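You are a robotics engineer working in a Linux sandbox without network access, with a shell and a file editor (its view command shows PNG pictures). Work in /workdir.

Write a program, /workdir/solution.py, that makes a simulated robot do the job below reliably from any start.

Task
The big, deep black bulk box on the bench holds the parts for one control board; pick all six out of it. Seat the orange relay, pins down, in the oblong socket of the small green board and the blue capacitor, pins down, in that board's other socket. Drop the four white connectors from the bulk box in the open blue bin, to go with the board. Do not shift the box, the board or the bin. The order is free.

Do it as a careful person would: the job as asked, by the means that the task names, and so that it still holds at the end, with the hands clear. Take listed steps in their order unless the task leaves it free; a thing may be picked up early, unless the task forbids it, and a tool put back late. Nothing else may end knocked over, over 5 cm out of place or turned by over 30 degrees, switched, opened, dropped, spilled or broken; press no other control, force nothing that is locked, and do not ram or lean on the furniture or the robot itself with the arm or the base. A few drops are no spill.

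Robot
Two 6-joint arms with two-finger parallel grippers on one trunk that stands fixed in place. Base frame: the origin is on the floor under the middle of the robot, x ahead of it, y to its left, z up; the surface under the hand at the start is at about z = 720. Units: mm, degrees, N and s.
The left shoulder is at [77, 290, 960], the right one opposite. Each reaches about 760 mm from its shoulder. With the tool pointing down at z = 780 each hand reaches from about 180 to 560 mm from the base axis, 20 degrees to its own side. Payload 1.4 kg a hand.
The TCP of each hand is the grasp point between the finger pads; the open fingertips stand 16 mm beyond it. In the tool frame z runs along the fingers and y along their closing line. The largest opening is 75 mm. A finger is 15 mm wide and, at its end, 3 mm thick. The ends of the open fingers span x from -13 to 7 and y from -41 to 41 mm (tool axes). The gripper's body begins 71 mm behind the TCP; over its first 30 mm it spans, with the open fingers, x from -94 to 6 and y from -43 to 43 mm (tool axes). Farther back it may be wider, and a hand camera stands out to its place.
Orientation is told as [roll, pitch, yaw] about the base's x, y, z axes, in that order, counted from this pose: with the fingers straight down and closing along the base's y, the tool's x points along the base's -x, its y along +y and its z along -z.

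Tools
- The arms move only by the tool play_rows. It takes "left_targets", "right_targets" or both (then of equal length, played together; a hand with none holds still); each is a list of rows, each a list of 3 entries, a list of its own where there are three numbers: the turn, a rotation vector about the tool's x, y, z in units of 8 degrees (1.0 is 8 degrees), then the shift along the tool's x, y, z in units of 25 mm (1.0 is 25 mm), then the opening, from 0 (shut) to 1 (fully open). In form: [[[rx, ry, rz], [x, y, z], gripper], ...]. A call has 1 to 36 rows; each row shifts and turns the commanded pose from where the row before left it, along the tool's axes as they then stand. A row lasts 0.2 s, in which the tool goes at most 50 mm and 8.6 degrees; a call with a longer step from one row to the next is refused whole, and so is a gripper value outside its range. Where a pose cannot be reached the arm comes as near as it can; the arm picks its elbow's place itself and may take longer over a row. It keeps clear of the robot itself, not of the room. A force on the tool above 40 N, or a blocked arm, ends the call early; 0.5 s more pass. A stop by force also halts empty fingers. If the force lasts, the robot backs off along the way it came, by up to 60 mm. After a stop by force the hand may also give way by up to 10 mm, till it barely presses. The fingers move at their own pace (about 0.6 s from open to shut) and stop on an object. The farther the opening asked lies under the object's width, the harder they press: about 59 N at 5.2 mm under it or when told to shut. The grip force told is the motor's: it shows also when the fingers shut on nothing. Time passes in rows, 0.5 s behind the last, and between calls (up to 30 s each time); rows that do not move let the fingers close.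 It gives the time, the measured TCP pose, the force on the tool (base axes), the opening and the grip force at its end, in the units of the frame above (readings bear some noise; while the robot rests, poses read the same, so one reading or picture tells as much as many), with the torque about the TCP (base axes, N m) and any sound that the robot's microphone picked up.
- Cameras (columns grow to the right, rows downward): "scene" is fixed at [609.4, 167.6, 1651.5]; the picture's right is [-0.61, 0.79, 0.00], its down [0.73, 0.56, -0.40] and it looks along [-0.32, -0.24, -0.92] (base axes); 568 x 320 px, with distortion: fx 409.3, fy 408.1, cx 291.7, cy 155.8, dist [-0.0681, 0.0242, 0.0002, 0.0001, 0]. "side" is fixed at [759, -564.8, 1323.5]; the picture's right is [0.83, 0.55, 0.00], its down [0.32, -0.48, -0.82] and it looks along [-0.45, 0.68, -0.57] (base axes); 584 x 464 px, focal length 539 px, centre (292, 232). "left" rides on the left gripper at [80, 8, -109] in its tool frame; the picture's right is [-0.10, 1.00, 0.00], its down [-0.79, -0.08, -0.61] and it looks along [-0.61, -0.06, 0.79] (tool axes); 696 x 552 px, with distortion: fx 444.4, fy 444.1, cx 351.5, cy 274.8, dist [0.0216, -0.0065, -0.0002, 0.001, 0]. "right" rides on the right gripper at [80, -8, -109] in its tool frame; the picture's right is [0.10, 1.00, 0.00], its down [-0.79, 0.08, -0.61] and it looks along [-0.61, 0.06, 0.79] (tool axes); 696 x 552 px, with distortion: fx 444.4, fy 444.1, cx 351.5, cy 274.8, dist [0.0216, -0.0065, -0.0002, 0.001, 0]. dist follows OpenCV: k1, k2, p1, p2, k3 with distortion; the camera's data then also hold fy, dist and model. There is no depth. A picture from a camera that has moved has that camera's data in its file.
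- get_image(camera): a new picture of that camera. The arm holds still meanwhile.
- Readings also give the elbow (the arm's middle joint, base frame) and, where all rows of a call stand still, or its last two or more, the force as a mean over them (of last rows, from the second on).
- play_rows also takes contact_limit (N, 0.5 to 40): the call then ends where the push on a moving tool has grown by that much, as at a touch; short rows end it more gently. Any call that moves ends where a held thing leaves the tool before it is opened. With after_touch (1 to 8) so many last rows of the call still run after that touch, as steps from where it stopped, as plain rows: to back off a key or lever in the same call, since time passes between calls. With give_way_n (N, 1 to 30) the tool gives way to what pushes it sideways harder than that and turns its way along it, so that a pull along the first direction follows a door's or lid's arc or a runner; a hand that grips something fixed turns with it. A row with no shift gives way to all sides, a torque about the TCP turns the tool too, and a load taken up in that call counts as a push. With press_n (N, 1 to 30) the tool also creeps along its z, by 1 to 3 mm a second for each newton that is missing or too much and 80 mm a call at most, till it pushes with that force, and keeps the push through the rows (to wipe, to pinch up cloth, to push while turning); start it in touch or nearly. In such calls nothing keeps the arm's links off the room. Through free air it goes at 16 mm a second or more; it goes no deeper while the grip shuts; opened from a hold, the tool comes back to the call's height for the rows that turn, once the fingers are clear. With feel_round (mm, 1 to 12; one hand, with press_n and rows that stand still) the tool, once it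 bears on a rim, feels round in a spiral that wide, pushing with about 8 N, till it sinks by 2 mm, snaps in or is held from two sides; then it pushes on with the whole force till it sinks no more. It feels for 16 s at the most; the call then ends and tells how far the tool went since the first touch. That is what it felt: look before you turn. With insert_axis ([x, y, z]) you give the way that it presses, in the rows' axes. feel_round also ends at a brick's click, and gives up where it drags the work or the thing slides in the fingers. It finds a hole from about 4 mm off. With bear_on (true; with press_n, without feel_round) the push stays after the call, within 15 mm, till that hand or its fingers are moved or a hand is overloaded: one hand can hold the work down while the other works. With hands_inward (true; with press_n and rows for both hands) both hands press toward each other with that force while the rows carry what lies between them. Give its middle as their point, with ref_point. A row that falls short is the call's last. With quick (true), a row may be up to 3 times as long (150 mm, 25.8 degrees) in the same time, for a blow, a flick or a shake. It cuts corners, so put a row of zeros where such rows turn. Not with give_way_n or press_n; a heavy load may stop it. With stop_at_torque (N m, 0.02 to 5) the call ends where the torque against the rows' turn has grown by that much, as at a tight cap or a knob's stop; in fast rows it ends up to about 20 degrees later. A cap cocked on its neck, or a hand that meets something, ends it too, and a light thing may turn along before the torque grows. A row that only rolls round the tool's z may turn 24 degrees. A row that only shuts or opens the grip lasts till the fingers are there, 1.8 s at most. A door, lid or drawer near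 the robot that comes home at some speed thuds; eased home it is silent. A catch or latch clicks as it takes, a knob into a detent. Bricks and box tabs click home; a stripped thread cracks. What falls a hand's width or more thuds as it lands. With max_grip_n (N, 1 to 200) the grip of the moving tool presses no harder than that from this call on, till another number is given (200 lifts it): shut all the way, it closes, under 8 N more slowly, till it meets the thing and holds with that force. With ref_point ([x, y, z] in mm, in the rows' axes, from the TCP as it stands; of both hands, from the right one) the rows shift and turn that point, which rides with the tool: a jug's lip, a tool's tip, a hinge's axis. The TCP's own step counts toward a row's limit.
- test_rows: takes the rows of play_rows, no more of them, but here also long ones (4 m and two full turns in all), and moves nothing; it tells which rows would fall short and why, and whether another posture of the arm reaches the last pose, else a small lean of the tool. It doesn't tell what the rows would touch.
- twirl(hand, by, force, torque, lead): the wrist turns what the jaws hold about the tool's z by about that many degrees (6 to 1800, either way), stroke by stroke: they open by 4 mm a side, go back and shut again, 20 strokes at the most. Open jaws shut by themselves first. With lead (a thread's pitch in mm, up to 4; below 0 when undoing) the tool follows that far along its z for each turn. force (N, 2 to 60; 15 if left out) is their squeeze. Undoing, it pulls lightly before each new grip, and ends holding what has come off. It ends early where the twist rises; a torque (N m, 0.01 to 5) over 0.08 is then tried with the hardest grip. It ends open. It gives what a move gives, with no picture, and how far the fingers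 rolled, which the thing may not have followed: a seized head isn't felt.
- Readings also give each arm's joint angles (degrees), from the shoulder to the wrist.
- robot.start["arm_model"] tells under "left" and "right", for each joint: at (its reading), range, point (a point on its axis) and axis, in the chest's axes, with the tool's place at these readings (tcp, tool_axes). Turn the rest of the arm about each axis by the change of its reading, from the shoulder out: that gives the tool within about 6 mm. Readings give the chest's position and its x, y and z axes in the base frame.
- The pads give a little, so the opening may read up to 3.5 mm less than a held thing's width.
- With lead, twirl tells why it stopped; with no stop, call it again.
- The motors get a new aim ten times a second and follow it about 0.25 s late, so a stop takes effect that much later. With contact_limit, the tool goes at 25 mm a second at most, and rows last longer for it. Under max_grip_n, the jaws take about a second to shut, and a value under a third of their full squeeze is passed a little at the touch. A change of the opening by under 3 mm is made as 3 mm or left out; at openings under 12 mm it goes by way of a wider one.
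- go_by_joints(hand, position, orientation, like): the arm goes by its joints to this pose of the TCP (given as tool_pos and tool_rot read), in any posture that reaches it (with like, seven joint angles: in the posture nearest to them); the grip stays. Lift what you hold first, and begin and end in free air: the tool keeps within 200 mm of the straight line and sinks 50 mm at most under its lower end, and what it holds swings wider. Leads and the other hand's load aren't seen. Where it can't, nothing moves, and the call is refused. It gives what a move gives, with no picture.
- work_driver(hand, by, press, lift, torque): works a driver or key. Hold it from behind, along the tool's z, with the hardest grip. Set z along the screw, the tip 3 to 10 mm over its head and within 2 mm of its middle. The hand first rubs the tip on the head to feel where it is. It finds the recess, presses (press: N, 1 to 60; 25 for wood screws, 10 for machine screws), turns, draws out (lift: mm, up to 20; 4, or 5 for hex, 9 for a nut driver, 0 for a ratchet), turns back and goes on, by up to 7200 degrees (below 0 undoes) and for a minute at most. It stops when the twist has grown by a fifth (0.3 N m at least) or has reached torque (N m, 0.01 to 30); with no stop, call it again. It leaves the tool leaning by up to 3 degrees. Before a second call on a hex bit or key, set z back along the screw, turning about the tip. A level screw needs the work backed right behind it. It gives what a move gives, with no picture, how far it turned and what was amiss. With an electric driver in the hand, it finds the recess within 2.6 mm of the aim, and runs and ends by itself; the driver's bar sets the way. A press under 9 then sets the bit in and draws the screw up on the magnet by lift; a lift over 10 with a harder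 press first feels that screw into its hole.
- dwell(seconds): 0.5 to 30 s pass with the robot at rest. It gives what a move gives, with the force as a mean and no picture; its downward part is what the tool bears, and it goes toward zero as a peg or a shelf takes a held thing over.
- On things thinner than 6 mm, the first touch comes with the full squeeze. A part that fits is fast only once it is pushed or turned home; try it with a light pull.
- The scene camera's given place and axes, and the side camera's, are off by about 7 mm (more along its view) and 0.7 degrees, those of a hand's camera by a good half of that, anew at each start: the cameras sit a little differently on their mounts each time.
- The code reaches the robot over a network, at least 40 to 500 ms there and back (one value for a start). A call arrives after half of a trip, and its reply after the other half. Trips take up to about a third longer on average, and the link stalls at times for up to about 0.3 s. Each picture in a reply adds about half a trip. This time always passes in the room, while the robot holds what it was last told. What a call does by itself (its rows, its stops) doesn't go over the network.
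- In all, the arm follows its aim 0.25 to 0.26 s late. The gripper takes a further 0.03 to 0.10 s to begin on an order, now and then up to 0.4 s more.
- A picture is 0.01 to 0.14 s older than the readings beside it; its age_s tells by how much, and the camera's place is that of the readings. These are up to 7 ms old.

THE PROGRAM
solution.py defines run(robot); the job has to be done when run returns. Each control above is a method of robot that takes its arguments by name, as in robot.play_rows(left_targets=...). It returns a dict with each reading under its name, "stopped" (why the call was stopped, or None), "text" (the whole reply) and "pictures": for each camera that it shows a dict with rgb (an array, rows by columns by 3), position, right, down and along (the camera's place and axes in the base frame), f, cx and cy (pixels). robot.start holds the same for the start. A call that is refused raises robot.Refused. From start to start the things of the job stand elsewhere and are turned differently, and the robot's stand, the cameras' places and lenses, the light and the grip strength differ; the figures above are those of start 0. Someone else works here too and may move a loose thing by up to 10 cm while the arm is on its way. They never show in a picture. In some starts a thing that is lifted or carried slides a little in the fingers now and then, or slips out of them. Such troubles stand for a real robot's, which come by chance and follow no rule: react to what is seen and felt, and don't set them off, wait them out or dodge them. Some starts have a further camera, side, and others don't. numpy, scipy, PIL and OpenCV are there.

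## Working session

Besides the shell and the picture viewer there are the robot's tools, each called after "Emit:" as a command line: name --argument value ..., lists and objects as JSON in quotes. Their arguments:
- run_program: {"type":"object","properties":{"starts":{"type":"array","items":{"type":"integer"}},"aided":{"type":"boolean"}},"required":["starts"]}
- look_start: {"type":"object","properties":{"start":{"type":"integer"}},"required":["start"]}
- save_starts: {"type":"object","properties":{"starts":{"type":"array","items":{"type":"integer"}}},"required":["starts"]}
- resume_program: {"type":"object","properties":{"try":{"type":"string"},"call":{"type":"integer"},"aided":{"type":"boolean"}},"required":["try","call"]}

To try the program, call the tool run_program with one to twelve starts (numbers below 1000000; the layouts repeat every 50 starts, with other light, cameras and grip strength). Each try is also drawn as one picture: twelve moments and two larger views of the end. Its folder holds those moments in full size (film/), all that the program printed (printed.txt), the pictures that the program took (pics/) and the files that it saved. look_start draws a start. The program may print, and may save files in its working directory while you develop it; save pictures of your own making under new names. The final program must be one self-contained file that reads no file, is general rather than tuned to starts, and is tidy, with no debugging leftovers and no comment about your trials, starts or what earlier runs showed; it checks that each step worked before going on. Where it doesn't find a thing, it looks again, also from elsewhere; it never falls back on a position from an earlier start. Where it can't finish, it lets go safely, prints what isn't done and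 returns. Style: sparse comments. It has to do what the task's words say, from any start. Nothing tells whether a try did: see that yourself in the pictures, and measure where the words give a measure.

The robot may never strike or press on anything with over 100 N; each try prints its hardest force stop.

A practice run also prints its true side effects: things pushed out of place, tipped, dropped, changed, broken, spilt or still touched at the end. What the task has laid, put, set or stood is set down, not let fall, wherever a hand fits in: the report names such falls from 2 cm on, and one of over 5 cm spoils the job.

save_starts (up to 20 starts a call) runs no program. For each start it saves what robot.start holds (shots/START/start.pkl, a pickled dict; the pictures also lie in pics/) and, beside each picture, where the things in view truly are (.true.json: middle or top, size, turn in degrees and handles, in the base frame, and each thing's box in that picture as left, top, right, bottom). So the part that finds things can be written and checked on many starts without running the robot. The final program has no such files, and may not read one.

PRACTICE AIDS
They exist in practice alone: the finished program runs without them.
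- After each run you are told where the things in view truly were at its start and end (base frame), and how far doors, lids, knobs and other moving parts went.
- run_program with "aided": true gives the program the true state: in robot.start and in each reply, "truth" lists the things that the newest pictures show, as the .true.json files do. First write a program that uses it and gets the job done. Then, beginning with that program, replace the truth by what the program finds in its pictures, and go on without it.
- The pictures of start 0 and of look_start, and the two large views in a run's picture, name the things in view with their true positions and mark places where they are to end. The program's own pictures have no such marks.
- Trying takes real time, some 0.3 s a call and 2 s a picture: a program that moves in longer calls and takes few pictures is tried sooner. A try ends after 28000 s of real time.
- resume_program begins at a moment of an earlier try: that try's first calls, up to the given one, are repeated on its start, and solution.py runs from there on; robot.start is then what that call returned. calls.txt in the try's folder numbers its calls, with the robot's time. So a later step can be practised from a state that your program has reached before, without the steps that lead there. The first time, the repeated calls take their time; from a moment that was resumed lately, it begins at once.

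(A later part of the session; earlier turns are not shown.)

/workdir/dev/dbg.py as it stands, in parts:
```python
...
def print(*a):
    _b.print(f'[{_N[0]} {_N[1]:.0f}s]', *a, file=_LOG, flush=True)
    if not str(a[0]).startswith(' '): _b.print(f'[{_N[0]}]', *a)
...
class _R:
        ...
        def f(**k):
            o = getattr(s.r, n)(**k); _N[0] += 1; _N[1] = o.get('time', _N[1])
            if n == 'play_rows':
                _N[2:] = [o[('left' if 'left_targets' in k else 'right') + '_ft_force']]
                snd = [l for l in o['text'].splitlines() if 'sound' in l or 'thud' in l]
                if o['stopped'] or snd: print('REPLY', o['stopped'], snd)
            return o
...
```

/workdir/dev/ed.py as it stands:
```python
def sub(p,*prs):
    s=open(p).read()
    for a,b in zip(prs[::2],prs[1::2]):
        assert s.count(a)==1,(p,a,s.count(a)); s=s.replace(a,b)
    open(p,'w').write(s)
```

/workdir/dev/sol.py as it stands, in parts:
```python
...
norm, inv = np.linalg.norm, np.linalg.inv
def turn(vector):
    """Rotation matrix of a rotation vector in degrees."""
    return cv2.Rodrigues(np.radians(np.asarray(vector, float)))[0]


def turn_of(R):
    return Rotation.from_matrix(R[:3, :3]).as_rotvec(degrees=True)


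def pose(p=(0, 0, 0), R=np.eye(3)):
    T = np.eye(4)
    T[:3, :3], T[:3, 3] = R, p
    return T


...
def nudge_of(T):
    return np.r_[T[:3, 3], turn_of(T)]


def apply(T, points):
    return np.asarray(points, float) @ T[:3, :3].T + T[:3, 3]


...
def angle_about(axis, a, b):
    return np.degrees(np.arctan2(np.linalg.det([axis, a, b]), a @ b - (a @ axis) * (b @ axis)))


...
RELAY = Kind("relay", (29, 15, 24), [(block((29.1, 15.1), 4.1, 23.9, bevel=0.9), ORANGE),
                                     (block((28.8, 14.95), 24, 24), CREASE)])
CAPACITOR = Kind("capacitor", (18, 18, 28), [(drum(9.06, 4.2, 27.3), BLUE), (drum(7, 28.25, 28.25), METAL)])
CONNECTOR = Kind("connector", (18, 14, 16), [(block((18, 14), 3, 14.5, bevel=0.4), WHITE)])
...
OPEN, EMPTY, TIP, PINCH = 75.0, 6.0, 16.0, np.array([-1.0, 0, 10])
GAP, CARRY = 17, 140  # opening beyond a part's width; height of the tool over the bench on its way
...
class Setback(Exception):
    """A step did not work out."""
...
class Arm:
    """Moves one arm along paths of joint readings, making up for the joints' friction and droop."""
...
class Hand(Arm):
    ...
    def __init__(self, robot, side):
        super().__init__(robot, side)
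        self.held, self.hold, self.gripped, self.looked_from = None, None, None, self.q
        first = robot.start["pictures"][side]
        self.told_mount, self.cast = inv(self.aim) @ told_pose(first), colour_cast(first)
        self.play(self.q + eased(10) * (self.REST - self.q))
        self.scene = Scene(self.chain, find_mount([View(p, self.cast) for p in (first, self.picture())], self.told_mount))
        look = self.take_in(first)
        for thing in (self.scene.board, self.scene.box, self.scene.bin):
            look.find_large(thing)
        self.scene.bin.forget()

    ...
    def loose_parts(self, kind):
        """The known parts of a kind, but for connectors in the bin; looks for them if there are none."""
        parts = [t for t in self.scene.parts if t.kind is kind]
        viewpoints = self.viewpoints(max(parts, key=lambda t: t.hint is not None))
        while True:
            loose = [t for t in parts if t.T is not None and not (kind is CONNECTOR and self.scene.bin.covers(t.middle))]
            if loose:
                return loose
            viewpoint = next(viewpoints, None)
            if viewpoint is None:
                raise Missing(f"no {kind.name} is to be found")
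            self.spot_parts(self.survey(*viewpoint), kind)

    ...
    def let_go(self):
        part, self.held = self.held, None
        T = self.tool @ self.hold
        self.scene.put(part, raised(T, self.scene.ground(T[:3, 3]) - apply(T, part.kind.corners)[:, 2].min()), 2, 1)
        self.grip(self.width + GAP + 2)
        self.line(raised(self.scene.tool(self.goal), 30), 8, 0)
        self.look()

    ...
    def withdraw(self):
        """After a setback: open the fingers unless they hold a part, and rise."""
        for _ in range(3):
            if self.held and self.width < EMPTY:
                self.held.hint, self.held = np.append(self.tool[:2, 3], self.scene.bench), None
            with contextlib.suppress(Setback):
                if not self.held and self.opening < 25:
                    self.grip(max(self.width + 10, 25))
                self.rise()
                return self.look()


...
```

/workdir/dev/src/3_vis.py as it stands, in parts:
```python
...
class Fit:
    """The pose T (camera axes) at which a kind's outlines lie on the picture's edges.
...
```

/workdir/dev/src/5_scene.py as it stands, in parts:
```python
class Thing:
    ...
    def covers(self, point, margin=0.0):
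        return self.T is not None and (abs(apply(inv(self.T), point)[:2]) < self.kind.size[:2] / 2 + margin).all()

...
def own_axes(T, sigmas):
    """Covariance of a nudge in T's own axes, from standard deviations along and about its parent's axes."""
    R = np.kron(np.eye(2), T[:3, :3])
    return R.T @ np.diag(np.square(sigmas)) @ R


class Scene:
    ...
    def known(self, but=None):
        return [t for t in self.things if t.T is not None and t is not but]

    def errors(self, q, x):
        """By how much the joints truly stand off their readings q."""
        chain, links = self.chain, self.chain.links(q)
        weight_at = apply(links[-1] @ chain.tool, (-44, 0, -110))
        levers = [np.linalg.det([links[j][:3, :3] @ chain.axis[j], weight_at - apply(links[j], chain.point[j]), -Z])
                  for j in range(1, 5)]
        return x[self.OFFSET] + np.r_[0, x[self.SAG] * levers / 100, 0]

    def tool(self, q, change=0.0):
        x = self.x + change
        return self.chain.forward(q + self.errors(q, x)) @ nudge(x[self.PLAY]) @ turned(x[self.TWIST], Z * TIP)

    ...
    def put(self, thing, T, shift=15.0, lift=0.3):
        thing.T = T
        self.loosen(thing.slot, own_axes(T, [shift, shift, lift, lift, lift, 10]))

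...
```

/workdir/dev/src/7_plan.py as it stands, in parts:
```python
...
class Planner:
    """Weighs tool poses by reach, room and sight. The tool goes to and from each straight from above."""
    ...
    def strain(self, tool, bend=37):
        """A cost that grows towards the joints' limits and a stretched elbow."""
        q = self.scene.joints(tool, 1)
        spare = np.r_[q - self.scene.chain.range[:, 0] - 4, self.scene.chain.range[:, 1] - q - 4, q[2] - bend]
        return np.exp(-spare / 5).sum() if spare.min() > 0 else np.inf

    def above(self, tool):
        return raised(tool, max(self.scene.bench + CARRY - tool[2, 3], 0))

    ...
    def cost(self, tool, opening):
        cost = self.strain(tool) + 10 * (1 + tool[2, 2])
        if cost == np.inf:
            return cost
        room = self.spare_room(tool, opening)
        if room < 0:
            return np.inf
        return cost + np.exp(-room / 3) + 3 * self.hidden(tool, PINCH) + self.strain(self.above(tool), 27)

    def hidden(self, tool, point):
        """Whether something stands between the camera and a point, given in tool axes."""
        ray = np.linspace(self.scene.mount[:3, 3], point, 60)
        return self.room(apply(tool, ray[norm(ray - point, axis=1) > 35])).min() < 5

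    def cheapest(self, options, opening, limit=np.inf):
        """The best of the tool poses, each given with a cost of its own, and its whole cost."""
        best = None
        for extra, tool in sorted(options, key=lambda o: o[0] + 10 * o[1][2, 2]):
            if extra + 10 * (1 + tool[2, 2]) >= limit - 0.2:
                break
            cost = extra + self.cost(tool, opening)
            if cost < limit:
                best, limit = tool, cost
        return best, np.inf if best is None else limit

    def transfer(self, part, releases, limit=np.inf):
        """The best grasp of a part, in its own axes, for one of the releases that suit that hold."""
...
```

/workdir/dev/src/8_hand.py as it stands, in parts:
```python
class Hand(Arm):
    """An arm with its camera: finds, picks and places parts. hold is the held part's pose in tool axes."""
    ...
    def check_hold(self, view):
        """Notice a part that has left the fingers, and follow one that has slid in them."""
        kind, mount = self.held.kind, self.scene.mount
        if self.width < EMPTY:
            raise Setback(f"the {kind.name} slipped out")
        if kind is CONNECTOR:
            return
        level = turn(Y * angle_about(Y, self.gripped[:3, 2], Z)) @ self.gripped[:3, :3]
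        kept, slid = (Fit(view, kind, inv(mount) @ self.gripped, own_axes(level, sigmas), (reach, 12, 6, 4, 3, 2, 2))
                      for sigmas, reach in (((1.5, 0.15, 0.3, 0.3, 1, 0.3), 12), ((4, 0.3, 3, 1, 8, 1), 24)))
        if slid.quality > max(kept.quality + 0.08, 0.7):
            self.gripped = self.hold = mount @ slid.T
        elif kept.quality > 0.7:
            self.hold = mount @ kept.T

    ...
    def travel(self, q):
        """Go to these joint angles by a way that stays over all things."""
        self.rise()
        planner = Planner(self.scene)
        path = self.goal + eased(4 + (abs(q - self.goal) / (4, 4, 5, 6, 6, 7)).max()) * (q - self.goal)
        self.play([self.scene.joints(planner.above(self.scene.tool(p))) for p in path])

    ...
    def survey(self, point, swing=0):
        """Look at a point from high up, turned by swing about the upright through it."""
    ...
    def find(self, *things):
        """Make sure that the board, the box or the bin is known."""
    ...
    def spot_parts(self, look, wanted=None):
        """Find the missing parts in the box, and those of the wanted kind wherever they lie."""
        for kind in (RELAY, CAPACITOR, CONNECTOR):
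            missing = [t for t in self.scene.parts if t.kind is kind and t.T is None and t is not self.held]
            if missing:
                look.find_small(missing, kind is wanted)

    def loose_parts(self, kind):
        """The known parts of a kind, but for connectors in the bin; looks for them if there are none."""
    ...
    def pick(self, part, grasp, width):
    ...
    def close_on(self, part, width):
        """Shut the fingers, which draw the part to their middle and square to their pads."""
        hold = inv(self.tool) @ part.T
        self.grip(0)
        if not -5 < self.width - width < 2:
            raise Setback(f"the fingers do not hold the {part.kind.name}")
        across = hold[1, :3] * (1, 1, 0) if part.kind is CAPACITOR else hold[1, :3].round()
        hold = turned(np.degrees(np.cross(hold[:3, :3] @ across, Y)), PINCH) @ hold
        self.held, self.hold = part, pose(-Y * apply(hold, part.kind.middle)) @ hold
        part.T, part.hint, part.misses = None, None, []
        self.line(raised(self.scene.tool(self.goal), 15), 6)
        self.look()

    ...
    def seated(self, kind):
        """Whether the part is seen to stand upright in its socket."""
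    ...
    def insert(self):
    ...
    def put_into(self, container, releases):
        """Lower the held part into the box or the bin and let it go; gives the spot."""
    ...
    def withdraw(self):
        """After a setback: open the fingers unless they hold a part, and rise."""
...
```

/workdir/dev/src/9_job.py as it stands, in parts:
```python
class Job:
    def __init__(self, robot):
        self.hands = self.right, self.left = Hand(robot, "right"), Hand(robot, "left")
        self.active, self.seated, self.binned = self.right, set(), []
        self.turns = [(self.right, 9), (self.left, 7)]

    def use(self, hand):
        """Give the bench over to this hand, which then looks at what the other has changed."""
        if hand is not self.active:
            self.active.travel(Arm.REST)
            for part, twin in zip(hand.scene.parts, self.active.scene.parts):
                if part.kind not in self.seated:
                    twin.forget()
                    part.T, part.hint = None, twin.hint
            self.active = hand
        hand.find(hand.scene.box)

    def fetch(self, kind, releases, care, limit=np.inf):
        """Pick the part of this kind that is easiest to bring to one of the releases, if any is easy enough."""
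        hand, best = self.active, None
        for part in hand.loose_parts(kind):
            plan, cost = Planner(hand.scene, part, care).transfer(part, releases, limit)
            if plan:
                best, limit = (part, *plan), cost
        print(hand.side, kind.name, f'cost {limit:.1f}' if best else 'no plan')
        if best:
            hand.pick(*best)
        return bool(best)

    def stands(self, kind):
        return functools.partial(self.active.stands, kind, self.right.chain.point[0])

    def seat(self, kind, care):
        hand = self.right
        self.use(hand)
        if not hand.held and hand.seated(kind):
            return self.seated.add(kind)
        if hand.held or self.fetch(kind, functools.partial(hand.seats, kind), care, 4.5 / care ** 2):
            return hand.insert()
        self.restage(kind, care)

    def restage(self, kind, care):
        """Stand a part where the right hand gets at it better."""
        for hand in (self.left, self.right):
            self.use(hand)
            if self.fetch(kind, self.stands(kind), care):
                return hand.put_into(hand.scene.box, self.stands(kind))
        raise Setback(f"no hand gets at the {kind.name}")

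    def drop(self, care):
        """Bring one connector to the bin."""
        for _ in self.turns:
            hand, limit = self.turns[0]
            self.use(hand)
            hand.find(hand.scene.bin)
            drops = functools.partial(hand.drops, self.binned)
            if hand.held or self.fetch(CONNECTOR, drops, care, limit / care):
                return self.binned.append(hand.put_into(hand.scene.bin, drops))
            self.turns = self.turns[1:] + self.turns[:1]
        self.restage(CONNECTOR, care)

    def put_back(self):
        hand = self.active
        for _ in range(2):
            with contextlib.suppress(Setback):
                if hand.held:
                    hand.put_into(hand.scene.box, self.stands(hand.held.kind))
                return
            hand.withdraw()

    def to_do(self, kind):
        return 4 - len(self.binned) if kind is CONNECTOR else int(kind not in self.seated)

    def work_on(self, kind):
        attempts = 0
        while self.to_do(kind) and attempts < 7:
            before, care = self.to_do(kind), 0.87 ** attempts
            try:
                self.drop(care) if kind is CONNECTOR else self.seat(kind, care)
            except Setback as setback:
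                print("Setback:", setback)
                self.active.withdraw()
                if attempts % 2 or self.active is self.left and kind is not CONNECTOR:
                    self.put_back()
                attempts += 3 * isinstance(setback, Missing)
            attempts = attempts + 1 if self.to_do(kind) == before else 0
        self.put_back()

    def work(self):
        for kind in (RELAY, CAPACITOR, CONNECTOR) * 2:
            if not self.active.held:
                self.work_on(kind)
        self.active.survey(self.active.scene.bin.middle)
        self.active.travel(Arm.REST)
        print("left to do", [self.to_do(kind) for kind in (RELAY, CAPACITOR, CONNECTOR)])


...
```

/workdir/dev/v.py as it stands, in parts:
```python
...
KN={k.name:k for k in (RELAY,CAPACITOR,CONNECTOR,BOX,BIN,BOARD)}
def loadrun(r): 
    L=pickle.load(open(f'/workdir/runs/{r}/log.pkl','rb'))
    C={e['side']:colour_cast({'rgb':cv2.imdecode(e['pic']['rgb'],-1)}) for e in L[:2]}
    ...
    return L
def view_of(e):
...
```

```bash
cd /workdir/dev; cat t16.py; cat t13.py; cat v.py; cat ins.py; ls ../runs
```

```text
from v import *
import glob
for r in sorted(sum([glob.glob(f'/workdir/runs/{a}*') for a in sys.argv[1:]],[])):
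    r=r.split('/')[-1];L=loadrun(r);h=Hand.__new__(Hand);h.scene=Scene(None,None);S=[]
    for i,e in enumerate(L):
        n,T,_=e['items'][-1] if e['items'] else ('',0,0)
        if e['width']>20 or n not in('relay','capacitor') or norm((e['mount']@T)[:3,3])>45:
            if len(S)>3: S=np.array(S);print(r,h.held.kind.name,len(S),'mean',S[1:].mean(0).round(1),'sd',S[1:].std(0).round(2).tolist())
            S=[];continue
        h.scene.mount=e['mount'];h.held=Thing(KN[n],0);h.width=15
        if not S: g=h.gripped=h.hold=e['mount']@T
        h.check_hold(view_of(e));S.append(np.r_[(h.hold-g)[:3,3],turn_of(h.hold@inv(g))[1],h.gripped is not g])
from v import *
import time
class FR:
    def __init__(s,st): s.start=st
def mkhand(s,h):
    st,_=load(s);a=Hand.__new__(Hand);Arm.__init__(a,FR(st),h);a.scene=Scene(a.chain,inv(a.aim)@told_pose(st['pictures'][h]));a.held=None;a.dropped=[]
    for t,T in zip(a.scene.things,truths(a.scene,s)): t.T=T
    return a
if __name__=='__main__':
  seen=set()
  for s in range(40):
    H=[mkhand(s,h) for h in('right','left')];k=tuple(H[0].scene.box.T[:2,3].round())
    if k in seen: continue
    seen.add(k);t0=time.time();o=[]
    for a in H:
        for t in a.scene.parts[:2]: t.T=None
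        o.append([round(Planner(a.scene,p).transfer(p,functools.partial(a.drops,[]),12)[1],1) for p in a.scene.parts[2:]])
        tk=[];c=[];hold=pose((0,0,20),DOWN)
        for i in range(4):
            T,cc=Planner(a.scene).cheapest(a.drops(tk,hold),31);c.append(round(cc,1))
            if T is not None: tk.append((T@hold)[:3,3])
        o.append(c)
    print(s,np.int32(k),np.array(o).tolist(),round(time.time()-t0))
from t5 import *
KN={k.name:k for k in (RELAY,CAPACITOR,CONNECTOR,BOX,BIN,BOARD)}
def loadrun(r): 
    L=pickle.load(open(f'/workdir/runs/{r}/log.pkl','rb'))
    C={e['side']:colour_cast({'rgb':cv2.imdecode(e['pic']['rgb'],-1)}) for e in L[:2]}
    for e in L: e['cast']=C[e['side']]
    return L
def view_of(e):
    v=View({**e['pic'],'rgb':cv2.imdecode(e['pic']['rgb'],-1)},e['cast']);v.mask_gripper(e['mount'],e['width']);return v
if __name__=='__main__':
    # v.py scale cols [crop] run:idx,idx ...
    sc,cols=float(sys.argv[1]),int(sys.argv[2]);ims=[];roi=None;plain=False
    for a in sys.argv[3:]:
        if a=='plain': plain=True;continue
        if ':' not in a: roi=int(a);continue
        r,ii=a.split(':');L=loadrun(r)
        for i in ii.split(','):
            e=L[int(i)];v=view_of(e)
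            im=draw(v,[] if plain else [(KN[n],T) for n,T,f in e['items']],sc,roi and (v.project(apply(inv(e['mount']),(0,0,22))),roi),.8)
            cv2.putText(im,f"{r[-7:]}#{i}",(3,12),0,.45,(255,255,0),1);ims.append(im if roi else im[:int(len(im)*.85)])
    save('/tmp/a.png',montage(ims,cols))
# insertion table in radial/tangential coordinates
from v import *
import glob
for r in sorted(sum([glob.glob(f'/workdir/runs/{a}*') for a in sys.argv[1:]],[])):
    r=r.split('/')[-1];L=loadrun(r);prev=None;out={}
    for i,e in enumerate(L):
        d={n:T for n,T,f in e['items']}
        if e['side']!='right' or e['width']>20 or 'board' not in d or not (ns:=[n for n in('relay','capacitor') if n in d and norm((e['mount']@d[n])[:3,3])<45]): prev=None;continue
        n=ns[0];S=e['camera']@d['board']@SOCKETS[KN[n]];P=e['camera']@d[n];u=(S[:3,3]-[77,-290,0])*[1,1,0];u/=norm(u)
        m=np.array([u,np.cross(Z,u),Z])@(P-S)[:3,3]
        if prev is not None and m[2]<prev[2]-1.5 and m[2]<7.2 and prev[2]<13 and norm(m[:2])<10:
            tool=e['camera']@inv(e['mount'])
            out.setdefault(f"{n[:3]} R{norm(S[:2,3]-[77,-290])/10:.0f} spin{angle_about(Z,u,np.cross(tool[:3,1],Z))/10:.0f}0 lean{round(np.degrees(np.arcsin(-tool[2,0]))/8)*8}",[]).append(f"#{i}({prev[0]:.1f},{prev[1]:.1f},{prev[2]:.1f})>({m[0]:.1f},{m[1]:.1f},{m[2]:.1f})")
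        prev=m
    for k in out: print(r[4:],k,*out[k])
003_start1
004_start1
004_start2
005_start2
006_start2
007_start1
007_start18
007_start9
008_start1
009_start18
009_start2
009_start3
009_start4
010_start18
010_start2
011_start13
011_start17
011_start18
011_start2
011_start21
011_start5
```

```bash
cd /workdir/dev; cat > t17.py <<'EOF'
from v import *
import glob
np.set_printoptions(precision=1, suppress=True, linewidth=200)
for r in sorted(sum([glob.glob(f'/workdir/runs/{a}*') for a in sys.argv[1:]],[])):
    r=r.split('/')[-1];L=loadrun(r);g=None;cnt=0
    for i,e in enumerate(L):
        n,T,_=e['items'][-1] if e['items'] else ('',0,0)
        if e['width']>20 or n not in('relay','capacitor') or norm((e['mount']@T)[:3,3])>45:
            g=None;continue
        mount=e['mount'];kind=KN[n]
        if g is None: g=mount@T;cnt=0
        cnt+=1
        if cnt>8 or cnt%2==0: continue
        view=view_of(e)
        level = turn(Y * angle_about(Y, g[:3, 2], Z)) @ g[:3, :3]
        kept, slid = (Fit(view, kind, inv(mount) @ g, own_axes(level, sigmas), (reach, 12, 6, 4, 3, 2, 2))
                      for sigmas, reach in (((1.5, 0.15, 0.3, 0.3, 1, 0.3), 12), ((4, 0.3, 3, 1, 8, 1), 24)))
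        d=lambda f:np.r_[(mount@f.T-g)[:3,3],turn_of(mount@f.T@inv(g))]
        print(r[4:],i,n[:3],f'{kept.quality:.2f} {slid.quality:.2f} seen {kept.seen:.2f}',d(kept),d(slid))
EOF
python t17.py 011
```

```text
start13 8 rel 0.99 0.99 seen 0.39 [ 0.2 -0.0 -0.6 -0.1 -0.4 -0.0] [ 0.4  0.0 -0.9 -0.4 -0.4 -0.2]
start13 10 rel 0.99 1.00 seen 0.39 [ 0.8 -0.1 -0.9  0.0  2.4 -0.1] [ 1.2 -0.1 -1.4  0.1  2.6 -0.3]
start13 12 rel 0.99 0.99 seen 0.38 [ 0.3 -0.1 -0.8 -0.0 -0.0 -0.1] [ 0.6 -0.1 -1.3  0.0  0.1 -0.2]
start13 20 cap 1.00 1.00 seen 0.59 [-0.0 -0.1 -0.2  0.1 -0.2  0.0] [ 0.1 -0.1 -0.4  0.2 -0.3  0.1]
start13 22 cap 0.98 0.98 seen 0.59 [-0.0 -0.1 -0.2  0.2 -0.1  0.0] [ 0.1 -0.2 -0.5  0.4 -0.2  0.0]
start13 24 cap 0.99 0.98 seen 0.59 [ 0.1 -0.1 -0.4  0.2 -0.1 -0.0] [ 0.4 -0.2 -1.0  0.3 -0.4  0.0]
start13 26 cap 0.99 1.00 seen 0.58 [ 0.1 -0.1 -0.4  0.2 -0.1  0.0] [ 0.5 -0.2 -1.0  0.4 -0.3  0.0]
start17 8 rel 0.98 0.99 seen 0.38 [ 0.2 -0.0 -0.4  0.0 -0.2  0.0] [ 0.3 -0.1 -0.7 -0.0 -0.2  0.2]
start17 10 rel 0.99 1.00 seen 0.38 [ 0.8 -0.0 -0.8  0.1  2.5 -0.0] [ 1.2 -0.0 -1.2 -0.1  2.6 -0.1]
start17 12 rel 0.99 0.99 seen 0.38 [ 0.8 -0.0 -0.6  0.1  2.6  0.0] [ 1.0 -0.1 -0.9  0.3  2.7  0.1]
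start17 14 rel 0.99 1.00 seen 0.39 [ 0.8 -0.0 -0.9  0.0  2.4  0.0] [ 1.3 -0.0 -1.4 -0.2  2.6 -0.0]
start17 23 cap 0.79 0.80 seen 0.60 [ 0.0  0.0  0.0  0.0  0.0  0.0] [-0.1  0.0  0.2  0.0  0.2  0.1]
start17 25 cap 0.80 0.79 seen 0.61 [ 0.0 -0.0  0.3 -0.0  0.3  0.0] [-0.2 -0.0  0.6 -0.1  0.4  0.1]
start17 27 cap 0.85 0.85 seen 0.61 [ 0.2 -0.0  0.0 -0.1  0.3  0.0] [ 0.0  0.0  0.4 -0.1  0.6  0.0]
start18 8 rel 0.43 0.49 seen 0.43 [-2.5  0.0  0.8  0.0 -1.1 -0.0] [ 2.7 -0.2 -5.7 -0.6  0.6 -0.4]
start18 10 rel 0.69 0.78 seen 0.44 [-1.6 -0.0 -0.2 -0.2  1.5 -0.2] [-0.3 -0.2 -2.1 -0.2  2.0 -0.3]
start18 12 rel 0.74 0.81 seen 0.44 [-1.5 -0.0 -0.3 -0.2  1.5 -0.2] [-0.3 -0.2 -1.9 -0.1  2.0 -0.2]
start18 14 rel 0.75 0.83 seen 0.44 [-1.5 -0.1 -0.4 -0.2  1.5 -0.2] [-0.2 -0.3 -2.1 -0.3  2.0 -0.5]
start18 88 cap 0.94 0.94 seen 0.54 [ 0.0  0.0 -0.0  0.0  0.4 -0.0] [ 0.0  0.0  0.0  0.0  0.4 -0.0]
start18 90 cap 0.99 0.99 seen 0.54 [-0.2 -0.0 -0.1  0.1 -0.3 -0.0] [-0.1 -0.0 -0.2  0.1 -0.4  0.0]
start18 104 cap 0.98 0.97 seen 0.59 [ 0.3 -0.0 -0.2  0.0  0.5 -0.0] [ 0.4 -0.0 -0.6  0.0  0.3  0.2]
start18 106 cap 0.99 1.00 seen 0.59 [ 0.2  0.1 -0.4 -0.0  0.1  0.0] [ 0.4  0.1 -1.0 -0.1 -0.1  0.0]
start18 114 cap 0.93 0.93 seen 0.64 [ 0.0  0.0  0.2 -0.0  0.4  0.0] [-0.2  0.1  0.8 -0.1  0.6 -0.1]
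start18 116 cap 0.88 0.85 seen 0.64 [ 0.2  0.0 -0.1  0.0  0.4 -0.0] [ 0.2  0.0  0.1  0.1  0.6 -0.1]
start18 118 cap 0.87 0.88 seen 0.64 [ 0.3 -0.0 -0.3  0.1  0.5 -0.0] [ 0.6 -0.0 -0.9  0.1  0.3 -0.1]
start2 37 cap 0.98 0.98 seen 0.59 [ 0.1  0.1 -0.2 -0.1 -0.0 -0.0] [ 0.3  0.1 -0.5 -0.3 -0.2 -0.0]
start2 39 cap 1.00 1.00 seen 0.59 [ 0.0  0.1 -0.0 -0.1  0.1 -0.0] [ 0.1  0.1 -0.1 -0.1  0.0 -0.1]
start2 41 cap 0.96 0.96 seen 0.59 [ 0.1  0.1 -0.1 -0.1  0.1 -0.0] [ 0.2  0.1 -0.3 -0.1  0.0 -0.1]
start21 8 rel 0.98 0.97 seen 0.39 [ 0.0 -0.0 -0.0  0.0 -0.0  0.0] [ 0.0 -0.0 -0.0  0.0 -0.0  0.1]
start21 10 rel 0.90 0.92 seen 0.40 [ 1.0 -0.1 -1.0  0.0  2.6 -0.2] [ 1.5 -0.0 -1.7 -0.1  2.8 -0.7]
start21 12 rel 0.87 0.95 seen 0.40 [ 0.9  0.0 -0.9  0.0  2.5 -0.1] [ 1.4 -0.2 -1.6  0.5  2.7 -0.2]
start21 14 rel 0.89 0.96 seen 0.40 [ 0.9 -0.0 -0.9  0.0  2.6 -0.1] [ 1.4 -0.2 -1.6  0.5  2.8 -0.1]
start21 21 cap 0.92 0.96 seen 0.65 [-0.2  0.0  0.5 -0.1  0.3  0.0] [-0.9  0.1  1.8 -0.2  0.8  0.1]
start21 23 cap 0.93 0.99 seen 0.65 [-0.3 -0.1  0.7  0.2  0.5  0.1] [-1.1 -0.0  2.4  0.3  1.2  0.0]
start21 25 cap 0.91 0.93 seen 0.65 [-0.1 -0.1  0.4  0.2  0.6  0.0] [-0.6 -0.1  1.3  0.3  0.9  0.1]
start21 27 cap 0.92 0.94 seen 0.65 [-0.1 -0.1  0.4  0.3  0.5  0.1] [-0.6 -0.2  1.4  0.5  0.9  0.1]
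start5 24 cap 0.98 0.98 seen 0.60 [ 0.1  0.1 -0.2 -0.1  0.1 -0.0] [ 0.2  0.1 -0.4 -0.2 -0.0  0.0]
start5 26 cap 0.96 0.96 seen 0.61 [ 0.1  0.0 -0.2 -0.0  0.1 -0.0] [ 0.3  0.0 -0.5 -0.0  0.1 -0.1]
start5 28 cap 0.98 0.98 seen 0.60 [ 0.1  0.0 -0.1  0.0  0.2 -0.0] [ 0.2  0.0 -0.2 -0.0  0.1 -0.1]
start5 30 cap 0.99 0.99 seen 0.61 [ 0.2  0.0 -0.2  0.0  0.2 -0.0] [ 0.3 -0.0 -0.4  0.0  0.1 -0.1]
```

```bash
cd /workdir/dev; python v.py 2.5 4 90 011_start18:7,8,10,12 011_start13:7,8,10,12
```

```text
(no output)
```

View /tmp/a.png

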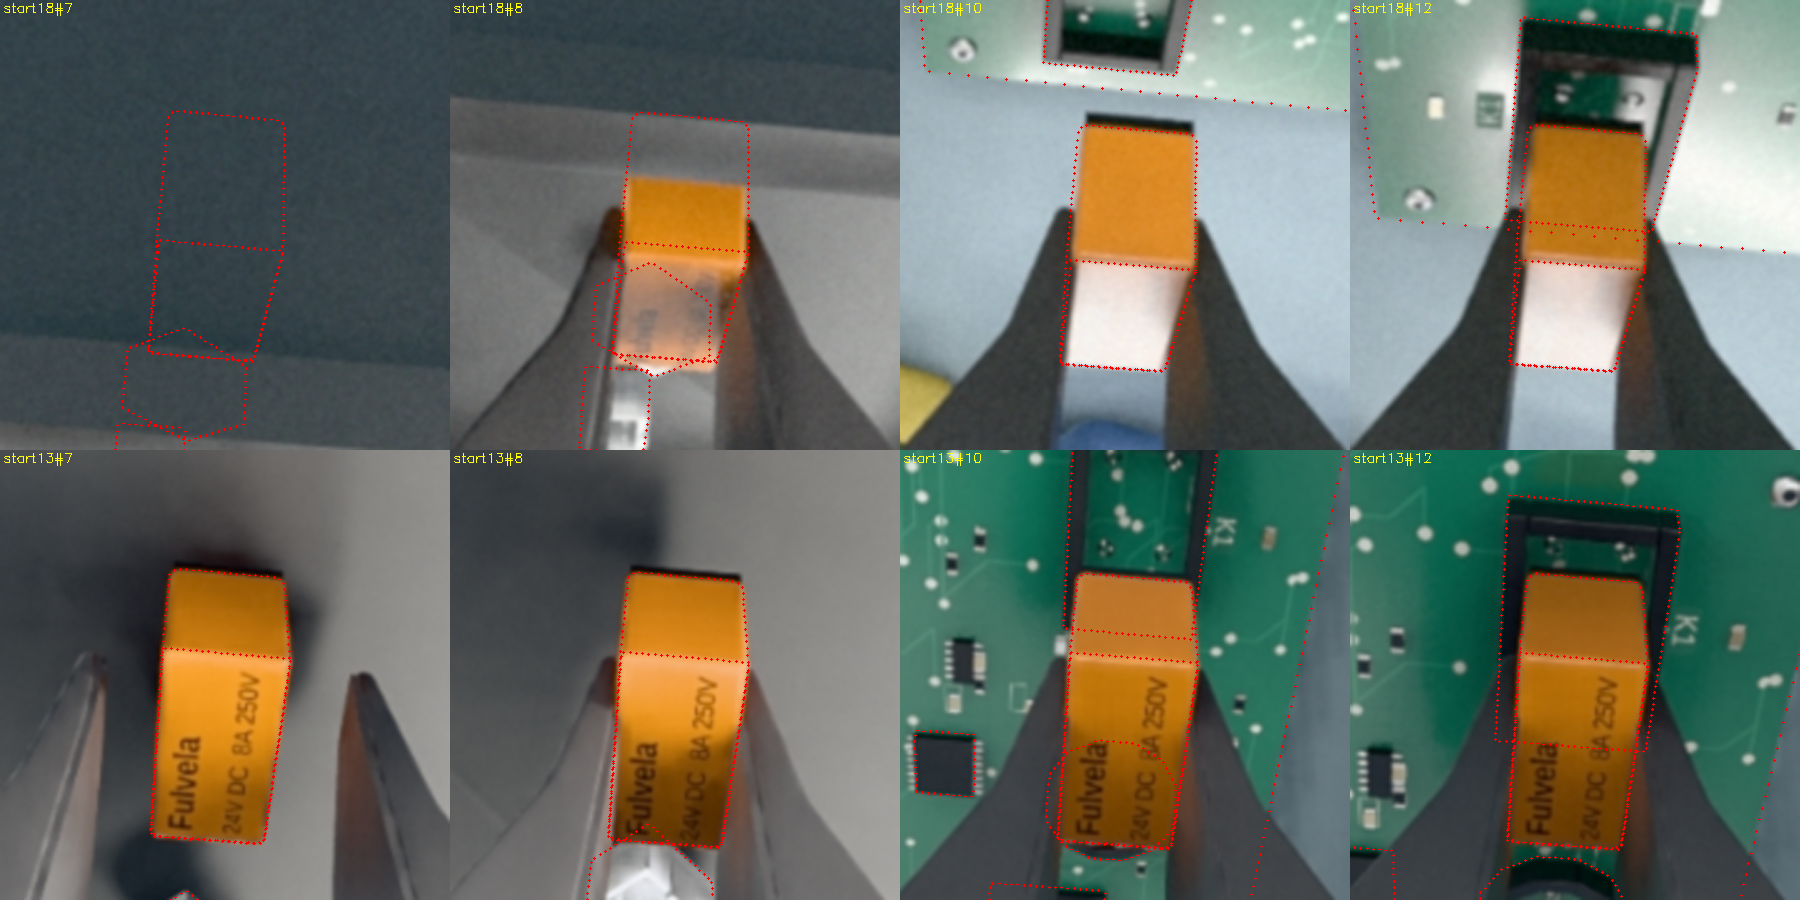

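```bash
cd /workdir/dev; cat > e.py <<'EOF'
from ed import sub
sub('src/7_plan.py',
"return cost + np.exp(-room / 3) + 3 * self.hidden(tool, PINCH) + self.strain(self.above(tool), 27)",
"return cost + np.exp(-room / 3) + self.strain(self.above(tool), 27)",
"""            if cost < limit:
                costs.append((cost + self.cost(tool, width + GAP), tool, width))
""",
"""            cost += self.cost(tool, width + GAP) if cost < limit else 0
            if cost < limit:
                costs.append((cost + 3 * self.hidden(tool, PINCH), tool, width))
""")
sub('src/8_hand.py',
"""        level = turn(Y * angle_about(Y, self.gripped[:3, 2], Z)) @ self.gripped[:3, :3]
        kept, slid = (Fit(view, kind, inv(mount) @ self.gripped, own_axes(level, sigmas), (reach, 12, 6, 4, 3, 2, 2))
                      for sigmas, reach in (((1.5, 0.15, 0.3, 0.3, 1, 0.3), 12), ((4, 0.3, 3, 1, 8, 1), 24)))
        if slid.quality > max(kept.quality + 0.08, 0.7):
            self.gripped = self.hold = mount @ slid.T
""",
"""        level = turn(Y * angle_about(Y, self.gripped[:3, 2], Z)) @ self.gripped[:3, :3]
        kept, slid = (Fit(view, kind, inv(mount) @ self.gripped, own_axes(level, sigmas), (reach, 12, 6, 4, 3, 2, 2))
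                      for sigmas, reach in (((1, 0.15, 0.25, 0.3, 0.5, 0.3), 12), ((4, 0.3, 3, 1, 8, 1), 24)))
        if slid.quality > max(kept.quality + 0.12, 0.7):
            print('SLID', kept.quality, slid.quality, nudge_of(mount @ slid.T @ inv(self.gripped)))
            self.gripped = self.hold = mount @ slid.T
""",
"""        self.held, self.hold = part, pose(-Y * apply(hold, part.kind.middle)) @ hold
        part.T,""",
"""        self.gripped = self.hold = pose(-Y * apply(hold, part.kind.middle)) @ hold
        self.held = part
        part.T,""")
open('src/9_job.py','w').write('''class Job:
    """The right hand places the parts; either hand first moves those that it cannot take as they stand."""

    def __init__(self, robot):
        self.right, self.left = Hand(robot, "right"), Hand(robot, "left")
        self.active, self.seated, self.binned = self.right, set(), []

    def use(self, hand):
        """Give the bench over to this hand, which then looks anew for the parts."""
        if hand is not self.active:
            self.active.travel(Arm.REST)
            for part, twin in zip(hand.scene.parts, self.active.scene.parts):
                if part.T is None or hand.scene.box.covers(part.middle):
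                    part.T, part.hint = None, twin.hint
                if twin.T is not None and self.active.scene.box.covers(twin.middle):
                    part.hint = twin.middle
            self.active = hand
        hand.find(hand.scene.box)

    def fetch(self, kind, releases, care, limit=np.inf):
        """Pick the part of this kind that is easiest to bring to one of the releases, if any is easy enough."""
        hand, best = self.active, None
        for part in hand.loose_parts(kind):
            plan, cost = Planner(hand.scene, part, care).transfer(part, releases, limit)
            if plan:
                best, limit = (part, *plan), cost
        print(hand.side, kind.name, f'cost {limit:.1f}' if best else 'no plan')
        if best:
            hand.pick(*best)
        return bool(best)

    def stands(self, kind):
        return functools.partial(self.active.stands, kind, self.right.chain.point[0])

    def restage(self, kind, care):
        """Stand a part where the right hand gets at it better."""
        for hand in (self.left, self.right):
            self.use(hand)
            if self.fetch(kind, self.stands(kind), care):
                return hand.put_into(hand.scene.box, self.stands(kind))
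        raise Setback(f"no hand gets at the {kind.name}")

    def seat(self, kind, care):
        hand = self.right
        if not hand.held and hand.seated(kind):
            self.seated.add(kind)
        elif hand.held or self.fetch(kind, functools.partial(hand.seats, kind), care, 4.5 / care ** 2):
            hand.insert()
        else:
            self.restage(kind, care)

    def drop(self, care):
        hand = self.right
        hand.find(hand.scene.bin)
        drops = functools.partial(hand.drops, self.binned)
        if hand.held or self.fetch(CONNECTOR, drops, care, 9 / care ** 2):
            self.binned.append(hand.put_into(hand.scene.bin, drops))
        else:
            self.restage(CONNECTOR, care)

    def put_back(self):
        hand = self.active
        for _ in range(2):
            with contextlib.suppress(Setback):
                if hand.held:
                    hand.put_into(hand.scene.box, self.stands(hand.held.kind))
                return
            hand.withdraw()

    def to_do(self, kind):
        return 4 - len(self.binned) if kind is CONNECTOR else int(kind not in self.seated)

    def work_on(self, kind):
        attempts = 0
        while self.to_do(kind) and attempts < 7:
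            before, care = self.to_do(kind), 0.87 ** attempts
            try:
                self.use(self.right)
                self.drop(care) if kind is CONNECTOR else self.seat(kind, care)
            except Setback as setback:
                print("Setback:", setback)
                self.active.withdraw()
                if attempts % 2 or self.active is self.left:
                    self.put_back()
                attempts += 3 * isinstance(setback, Missing)
            attempts = attempts + 1 if self.to_do(kind) == before else 0
        self.put_back()

    def review(self):
        """Look over the work again, and count only what is seen to hold."""
        hand, scene = self.right, self.right.scene
        self.use(hand)
        for thing in (scene.box, scene.bin, scene.board):
            hand.find(thing)
            hand.spot_parts(hand.survey(thing.middle), CONNECTOR if thing is scene.bin else None)
        hand.find(scene.bin)
        connectors = [t.middle for t in scene.known() if t.kind is CONNECTOR]
        inside = [middle for middle in connectors if scene.bin.covers(middle)]
        self.binned = max(inside, self.binned[:4 - len(connectors) + len(inside)], key=len)
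        self.seated = {kind for kind in self.seated if hand.seated(kind)}
        print('review', len(connectors), len(inside), len(self.seated))

    def work(self):
        kinds = RELAY, CAPACITOR, CONNECTOR
        for _ in range(3):
            for kind in kinds:
                if not self.active.held:
                    self.work_on(kind)
            with contextlib.suppress(Setback):
                self.review()
            if not any(map(self.to_do, kinds)):
                break
        self.active.travel(Arm.REST)
        print("left to do", [self.to_do(kind) for kind in kinds])


def run(robot):
    Job(robot).work()
''')
EOF
python e.py; bash build.sh dbg.py; python t13.py
```

```text
0 [ 380  110] [[inf, 8.4, 4.6, 4.1], [3.5, 3.5, 6.2, 6.4], [6.6, 6.5, 5.9, 6.4], [6.3, inf, inf, inf]] 10
3 [ 430  110] [[inf, 9.9, 9.8, 9.0], [4.5, 4.6, 6.1, 5.1], [inf, inf, inf, inf], [inf, inf, inf, inf]] 18
4 [ 330   60] [[5.4, 4.2, 3.7, 3.5], [3.5, 3.8, 3.5, 5.5], [5.8, 6.2, 5.6, 6.1], [5.9, 6.6, 5.6, inf]] 10
5 [ 330  160] [[inf, 7.2, 3.6, 3.1], [2.5, 3.5, 2.3, 3.5], [5.9, 4.4, 4.3, 4.3], [5.5, 5.6, 2.4, 6.0]] 6
7 [ 330  110] [[8.4, 4.5, 4.1, 3.8], [3.5, 3.5, 2.5, 3.5], [2.5, 2.4, 2.4, 2.4], [2.2, 5.6, 5.0, 5.3]] 5
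8 [ 380  160] [[inf, 9.6, 9.4, 8.4], [3.9, 3.5, 4.4, 6.2], [6.4, 6.4, 4.5, 4.5], [6.1, 6.7, 7.0, 6.0]] 7
13 [ 380   60] [[8.1, 4.8, 4.1, 3.7], [3.5, 3.6, 3.5, 4.1], [inf, inf, inf, inf], [inf, inf, inf, inf]] 19
17 [ 430   60] [[9.1, 6.6, 4.8, 4.4], [3.8, 4.6, 3.8, 4.7], [inf, inf, inf, inf], [inf, inf, inf, inf]] 16
18 [ 430  160] [[inf, inf, inf, inf], [4.6, 6.2, 7.1, 7.2], [inf, inf, 9.0, inf], [inf, inf, inf, inf]] 16
```

```bash
cd /workdir/dev; cat > e.py <<'EOF'
from ed import sub
sub('src/9_job.py',
'''    def use(self, hand):
        """Give the bench over to this hand, which then looks anew for the parts."""
        if hand is not self.active:
            self.active.travel(Arm.REST)
            for part, twin in zip(hand.scene.parts, self.active.scene.parts):
                if part.T is None or hand.scene.box.covers(part.middle):
                    part.T, part.hint = None, twin.hint
                if twin.T is not None and self.active.scene.box.covers(twin.middle):
                    part.hint = twin.middle
            self.active = hand
''',
'''    def use(self, hand, kind=None):
        """Give the bench over to this hand, which is to look anew for a kind of part where the other one last had it."""
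        if hand is not self.active:
            self.active.travel(Arm.REST)
            for part in hand.scene.unfinished(kind):
                part.T, part.hint = None, self.active.last_place
            self.active = hand
''',
'''        for hand in (self.left, self.right):
            self.use(hand)
''','''        for hand in (self.left, self.right):
            self.use(hand, kind)
''',
'''                self.use(self.right)
                self.drop''','''                self.use(self.right, kind)
                self.drop''')
sub('src/5_scene.py',
'''    def errors(self, q, x):''',
'''    def unfinished(self, kind):
        """The parts of a kind, but for connectors that are known to lie in the bin."""
        return [t for t in self.parts if t.kind is kind
                and not (kind is CONNECTOR and t.T is not None and self.bin.covers(t.middle))]

    def errors(self, q, x):''')
sub('src/8_hand.py',
'''        self.held, self.hold, self.gripped, self.looked_from = None, None, None, self.q
''','''        self.held = self.hold = self.gripped = self.last_place = None
        self.looked_from = self.q
''',
'''        """The known parts of a kind, but for connectors in the bin; looks for them if there are none."""
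        parts = [t for t in self.scene.parts if t.kind is kind]
        viewpoints = self.viewpoints(max(parts, key=lambda t: t.hint is not None))
        while True:
            loose = [t for t in parts if t.T is not None and not (kind is CONNECTOR and self.scene.bin.covers(t.middle))]
            if loose:
                return loose
            viewpoint = next(viewpoints, None)
            if viewpoint is None:
''','''        """The known parts of a kind that are still to be placed; looks for them if there are none."""
        viewpoints = self.viewpoints(max(self.scene.parts, key=lambda t: (t.kind is kind, t.hint is not None)))
        while True:
            loose = [t for t in self.scene.unfinished(kind) if t.T is not None]
            if loose:
                self.last_place = loose[0].middle
                return loose
            viewpoint = next(viewpoints, None)
            if viewpoint is None or not self.scene.unfinished(kind):
''',
'''        T = self.tool @ self.hold
        self.scene.put(part''','''        T = self.tool @ self.hold
        self.last_place = T[:3, 3]
        self.scene.put(part''',
'''                self.held.hint, self.held = np.append(self.tool[:2, 3], self.scene.bench), None
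''','''                self.last_place = self.held.hint = np.append(self.tool[:2, 3], self.scene.bench)
                self.held = None
''')
EOF
python e.py; bash build.sh dbg.py; python -m pyflakes sol.py 2>&1 | head
```

```text
python3.13: No module named pyflakes
```

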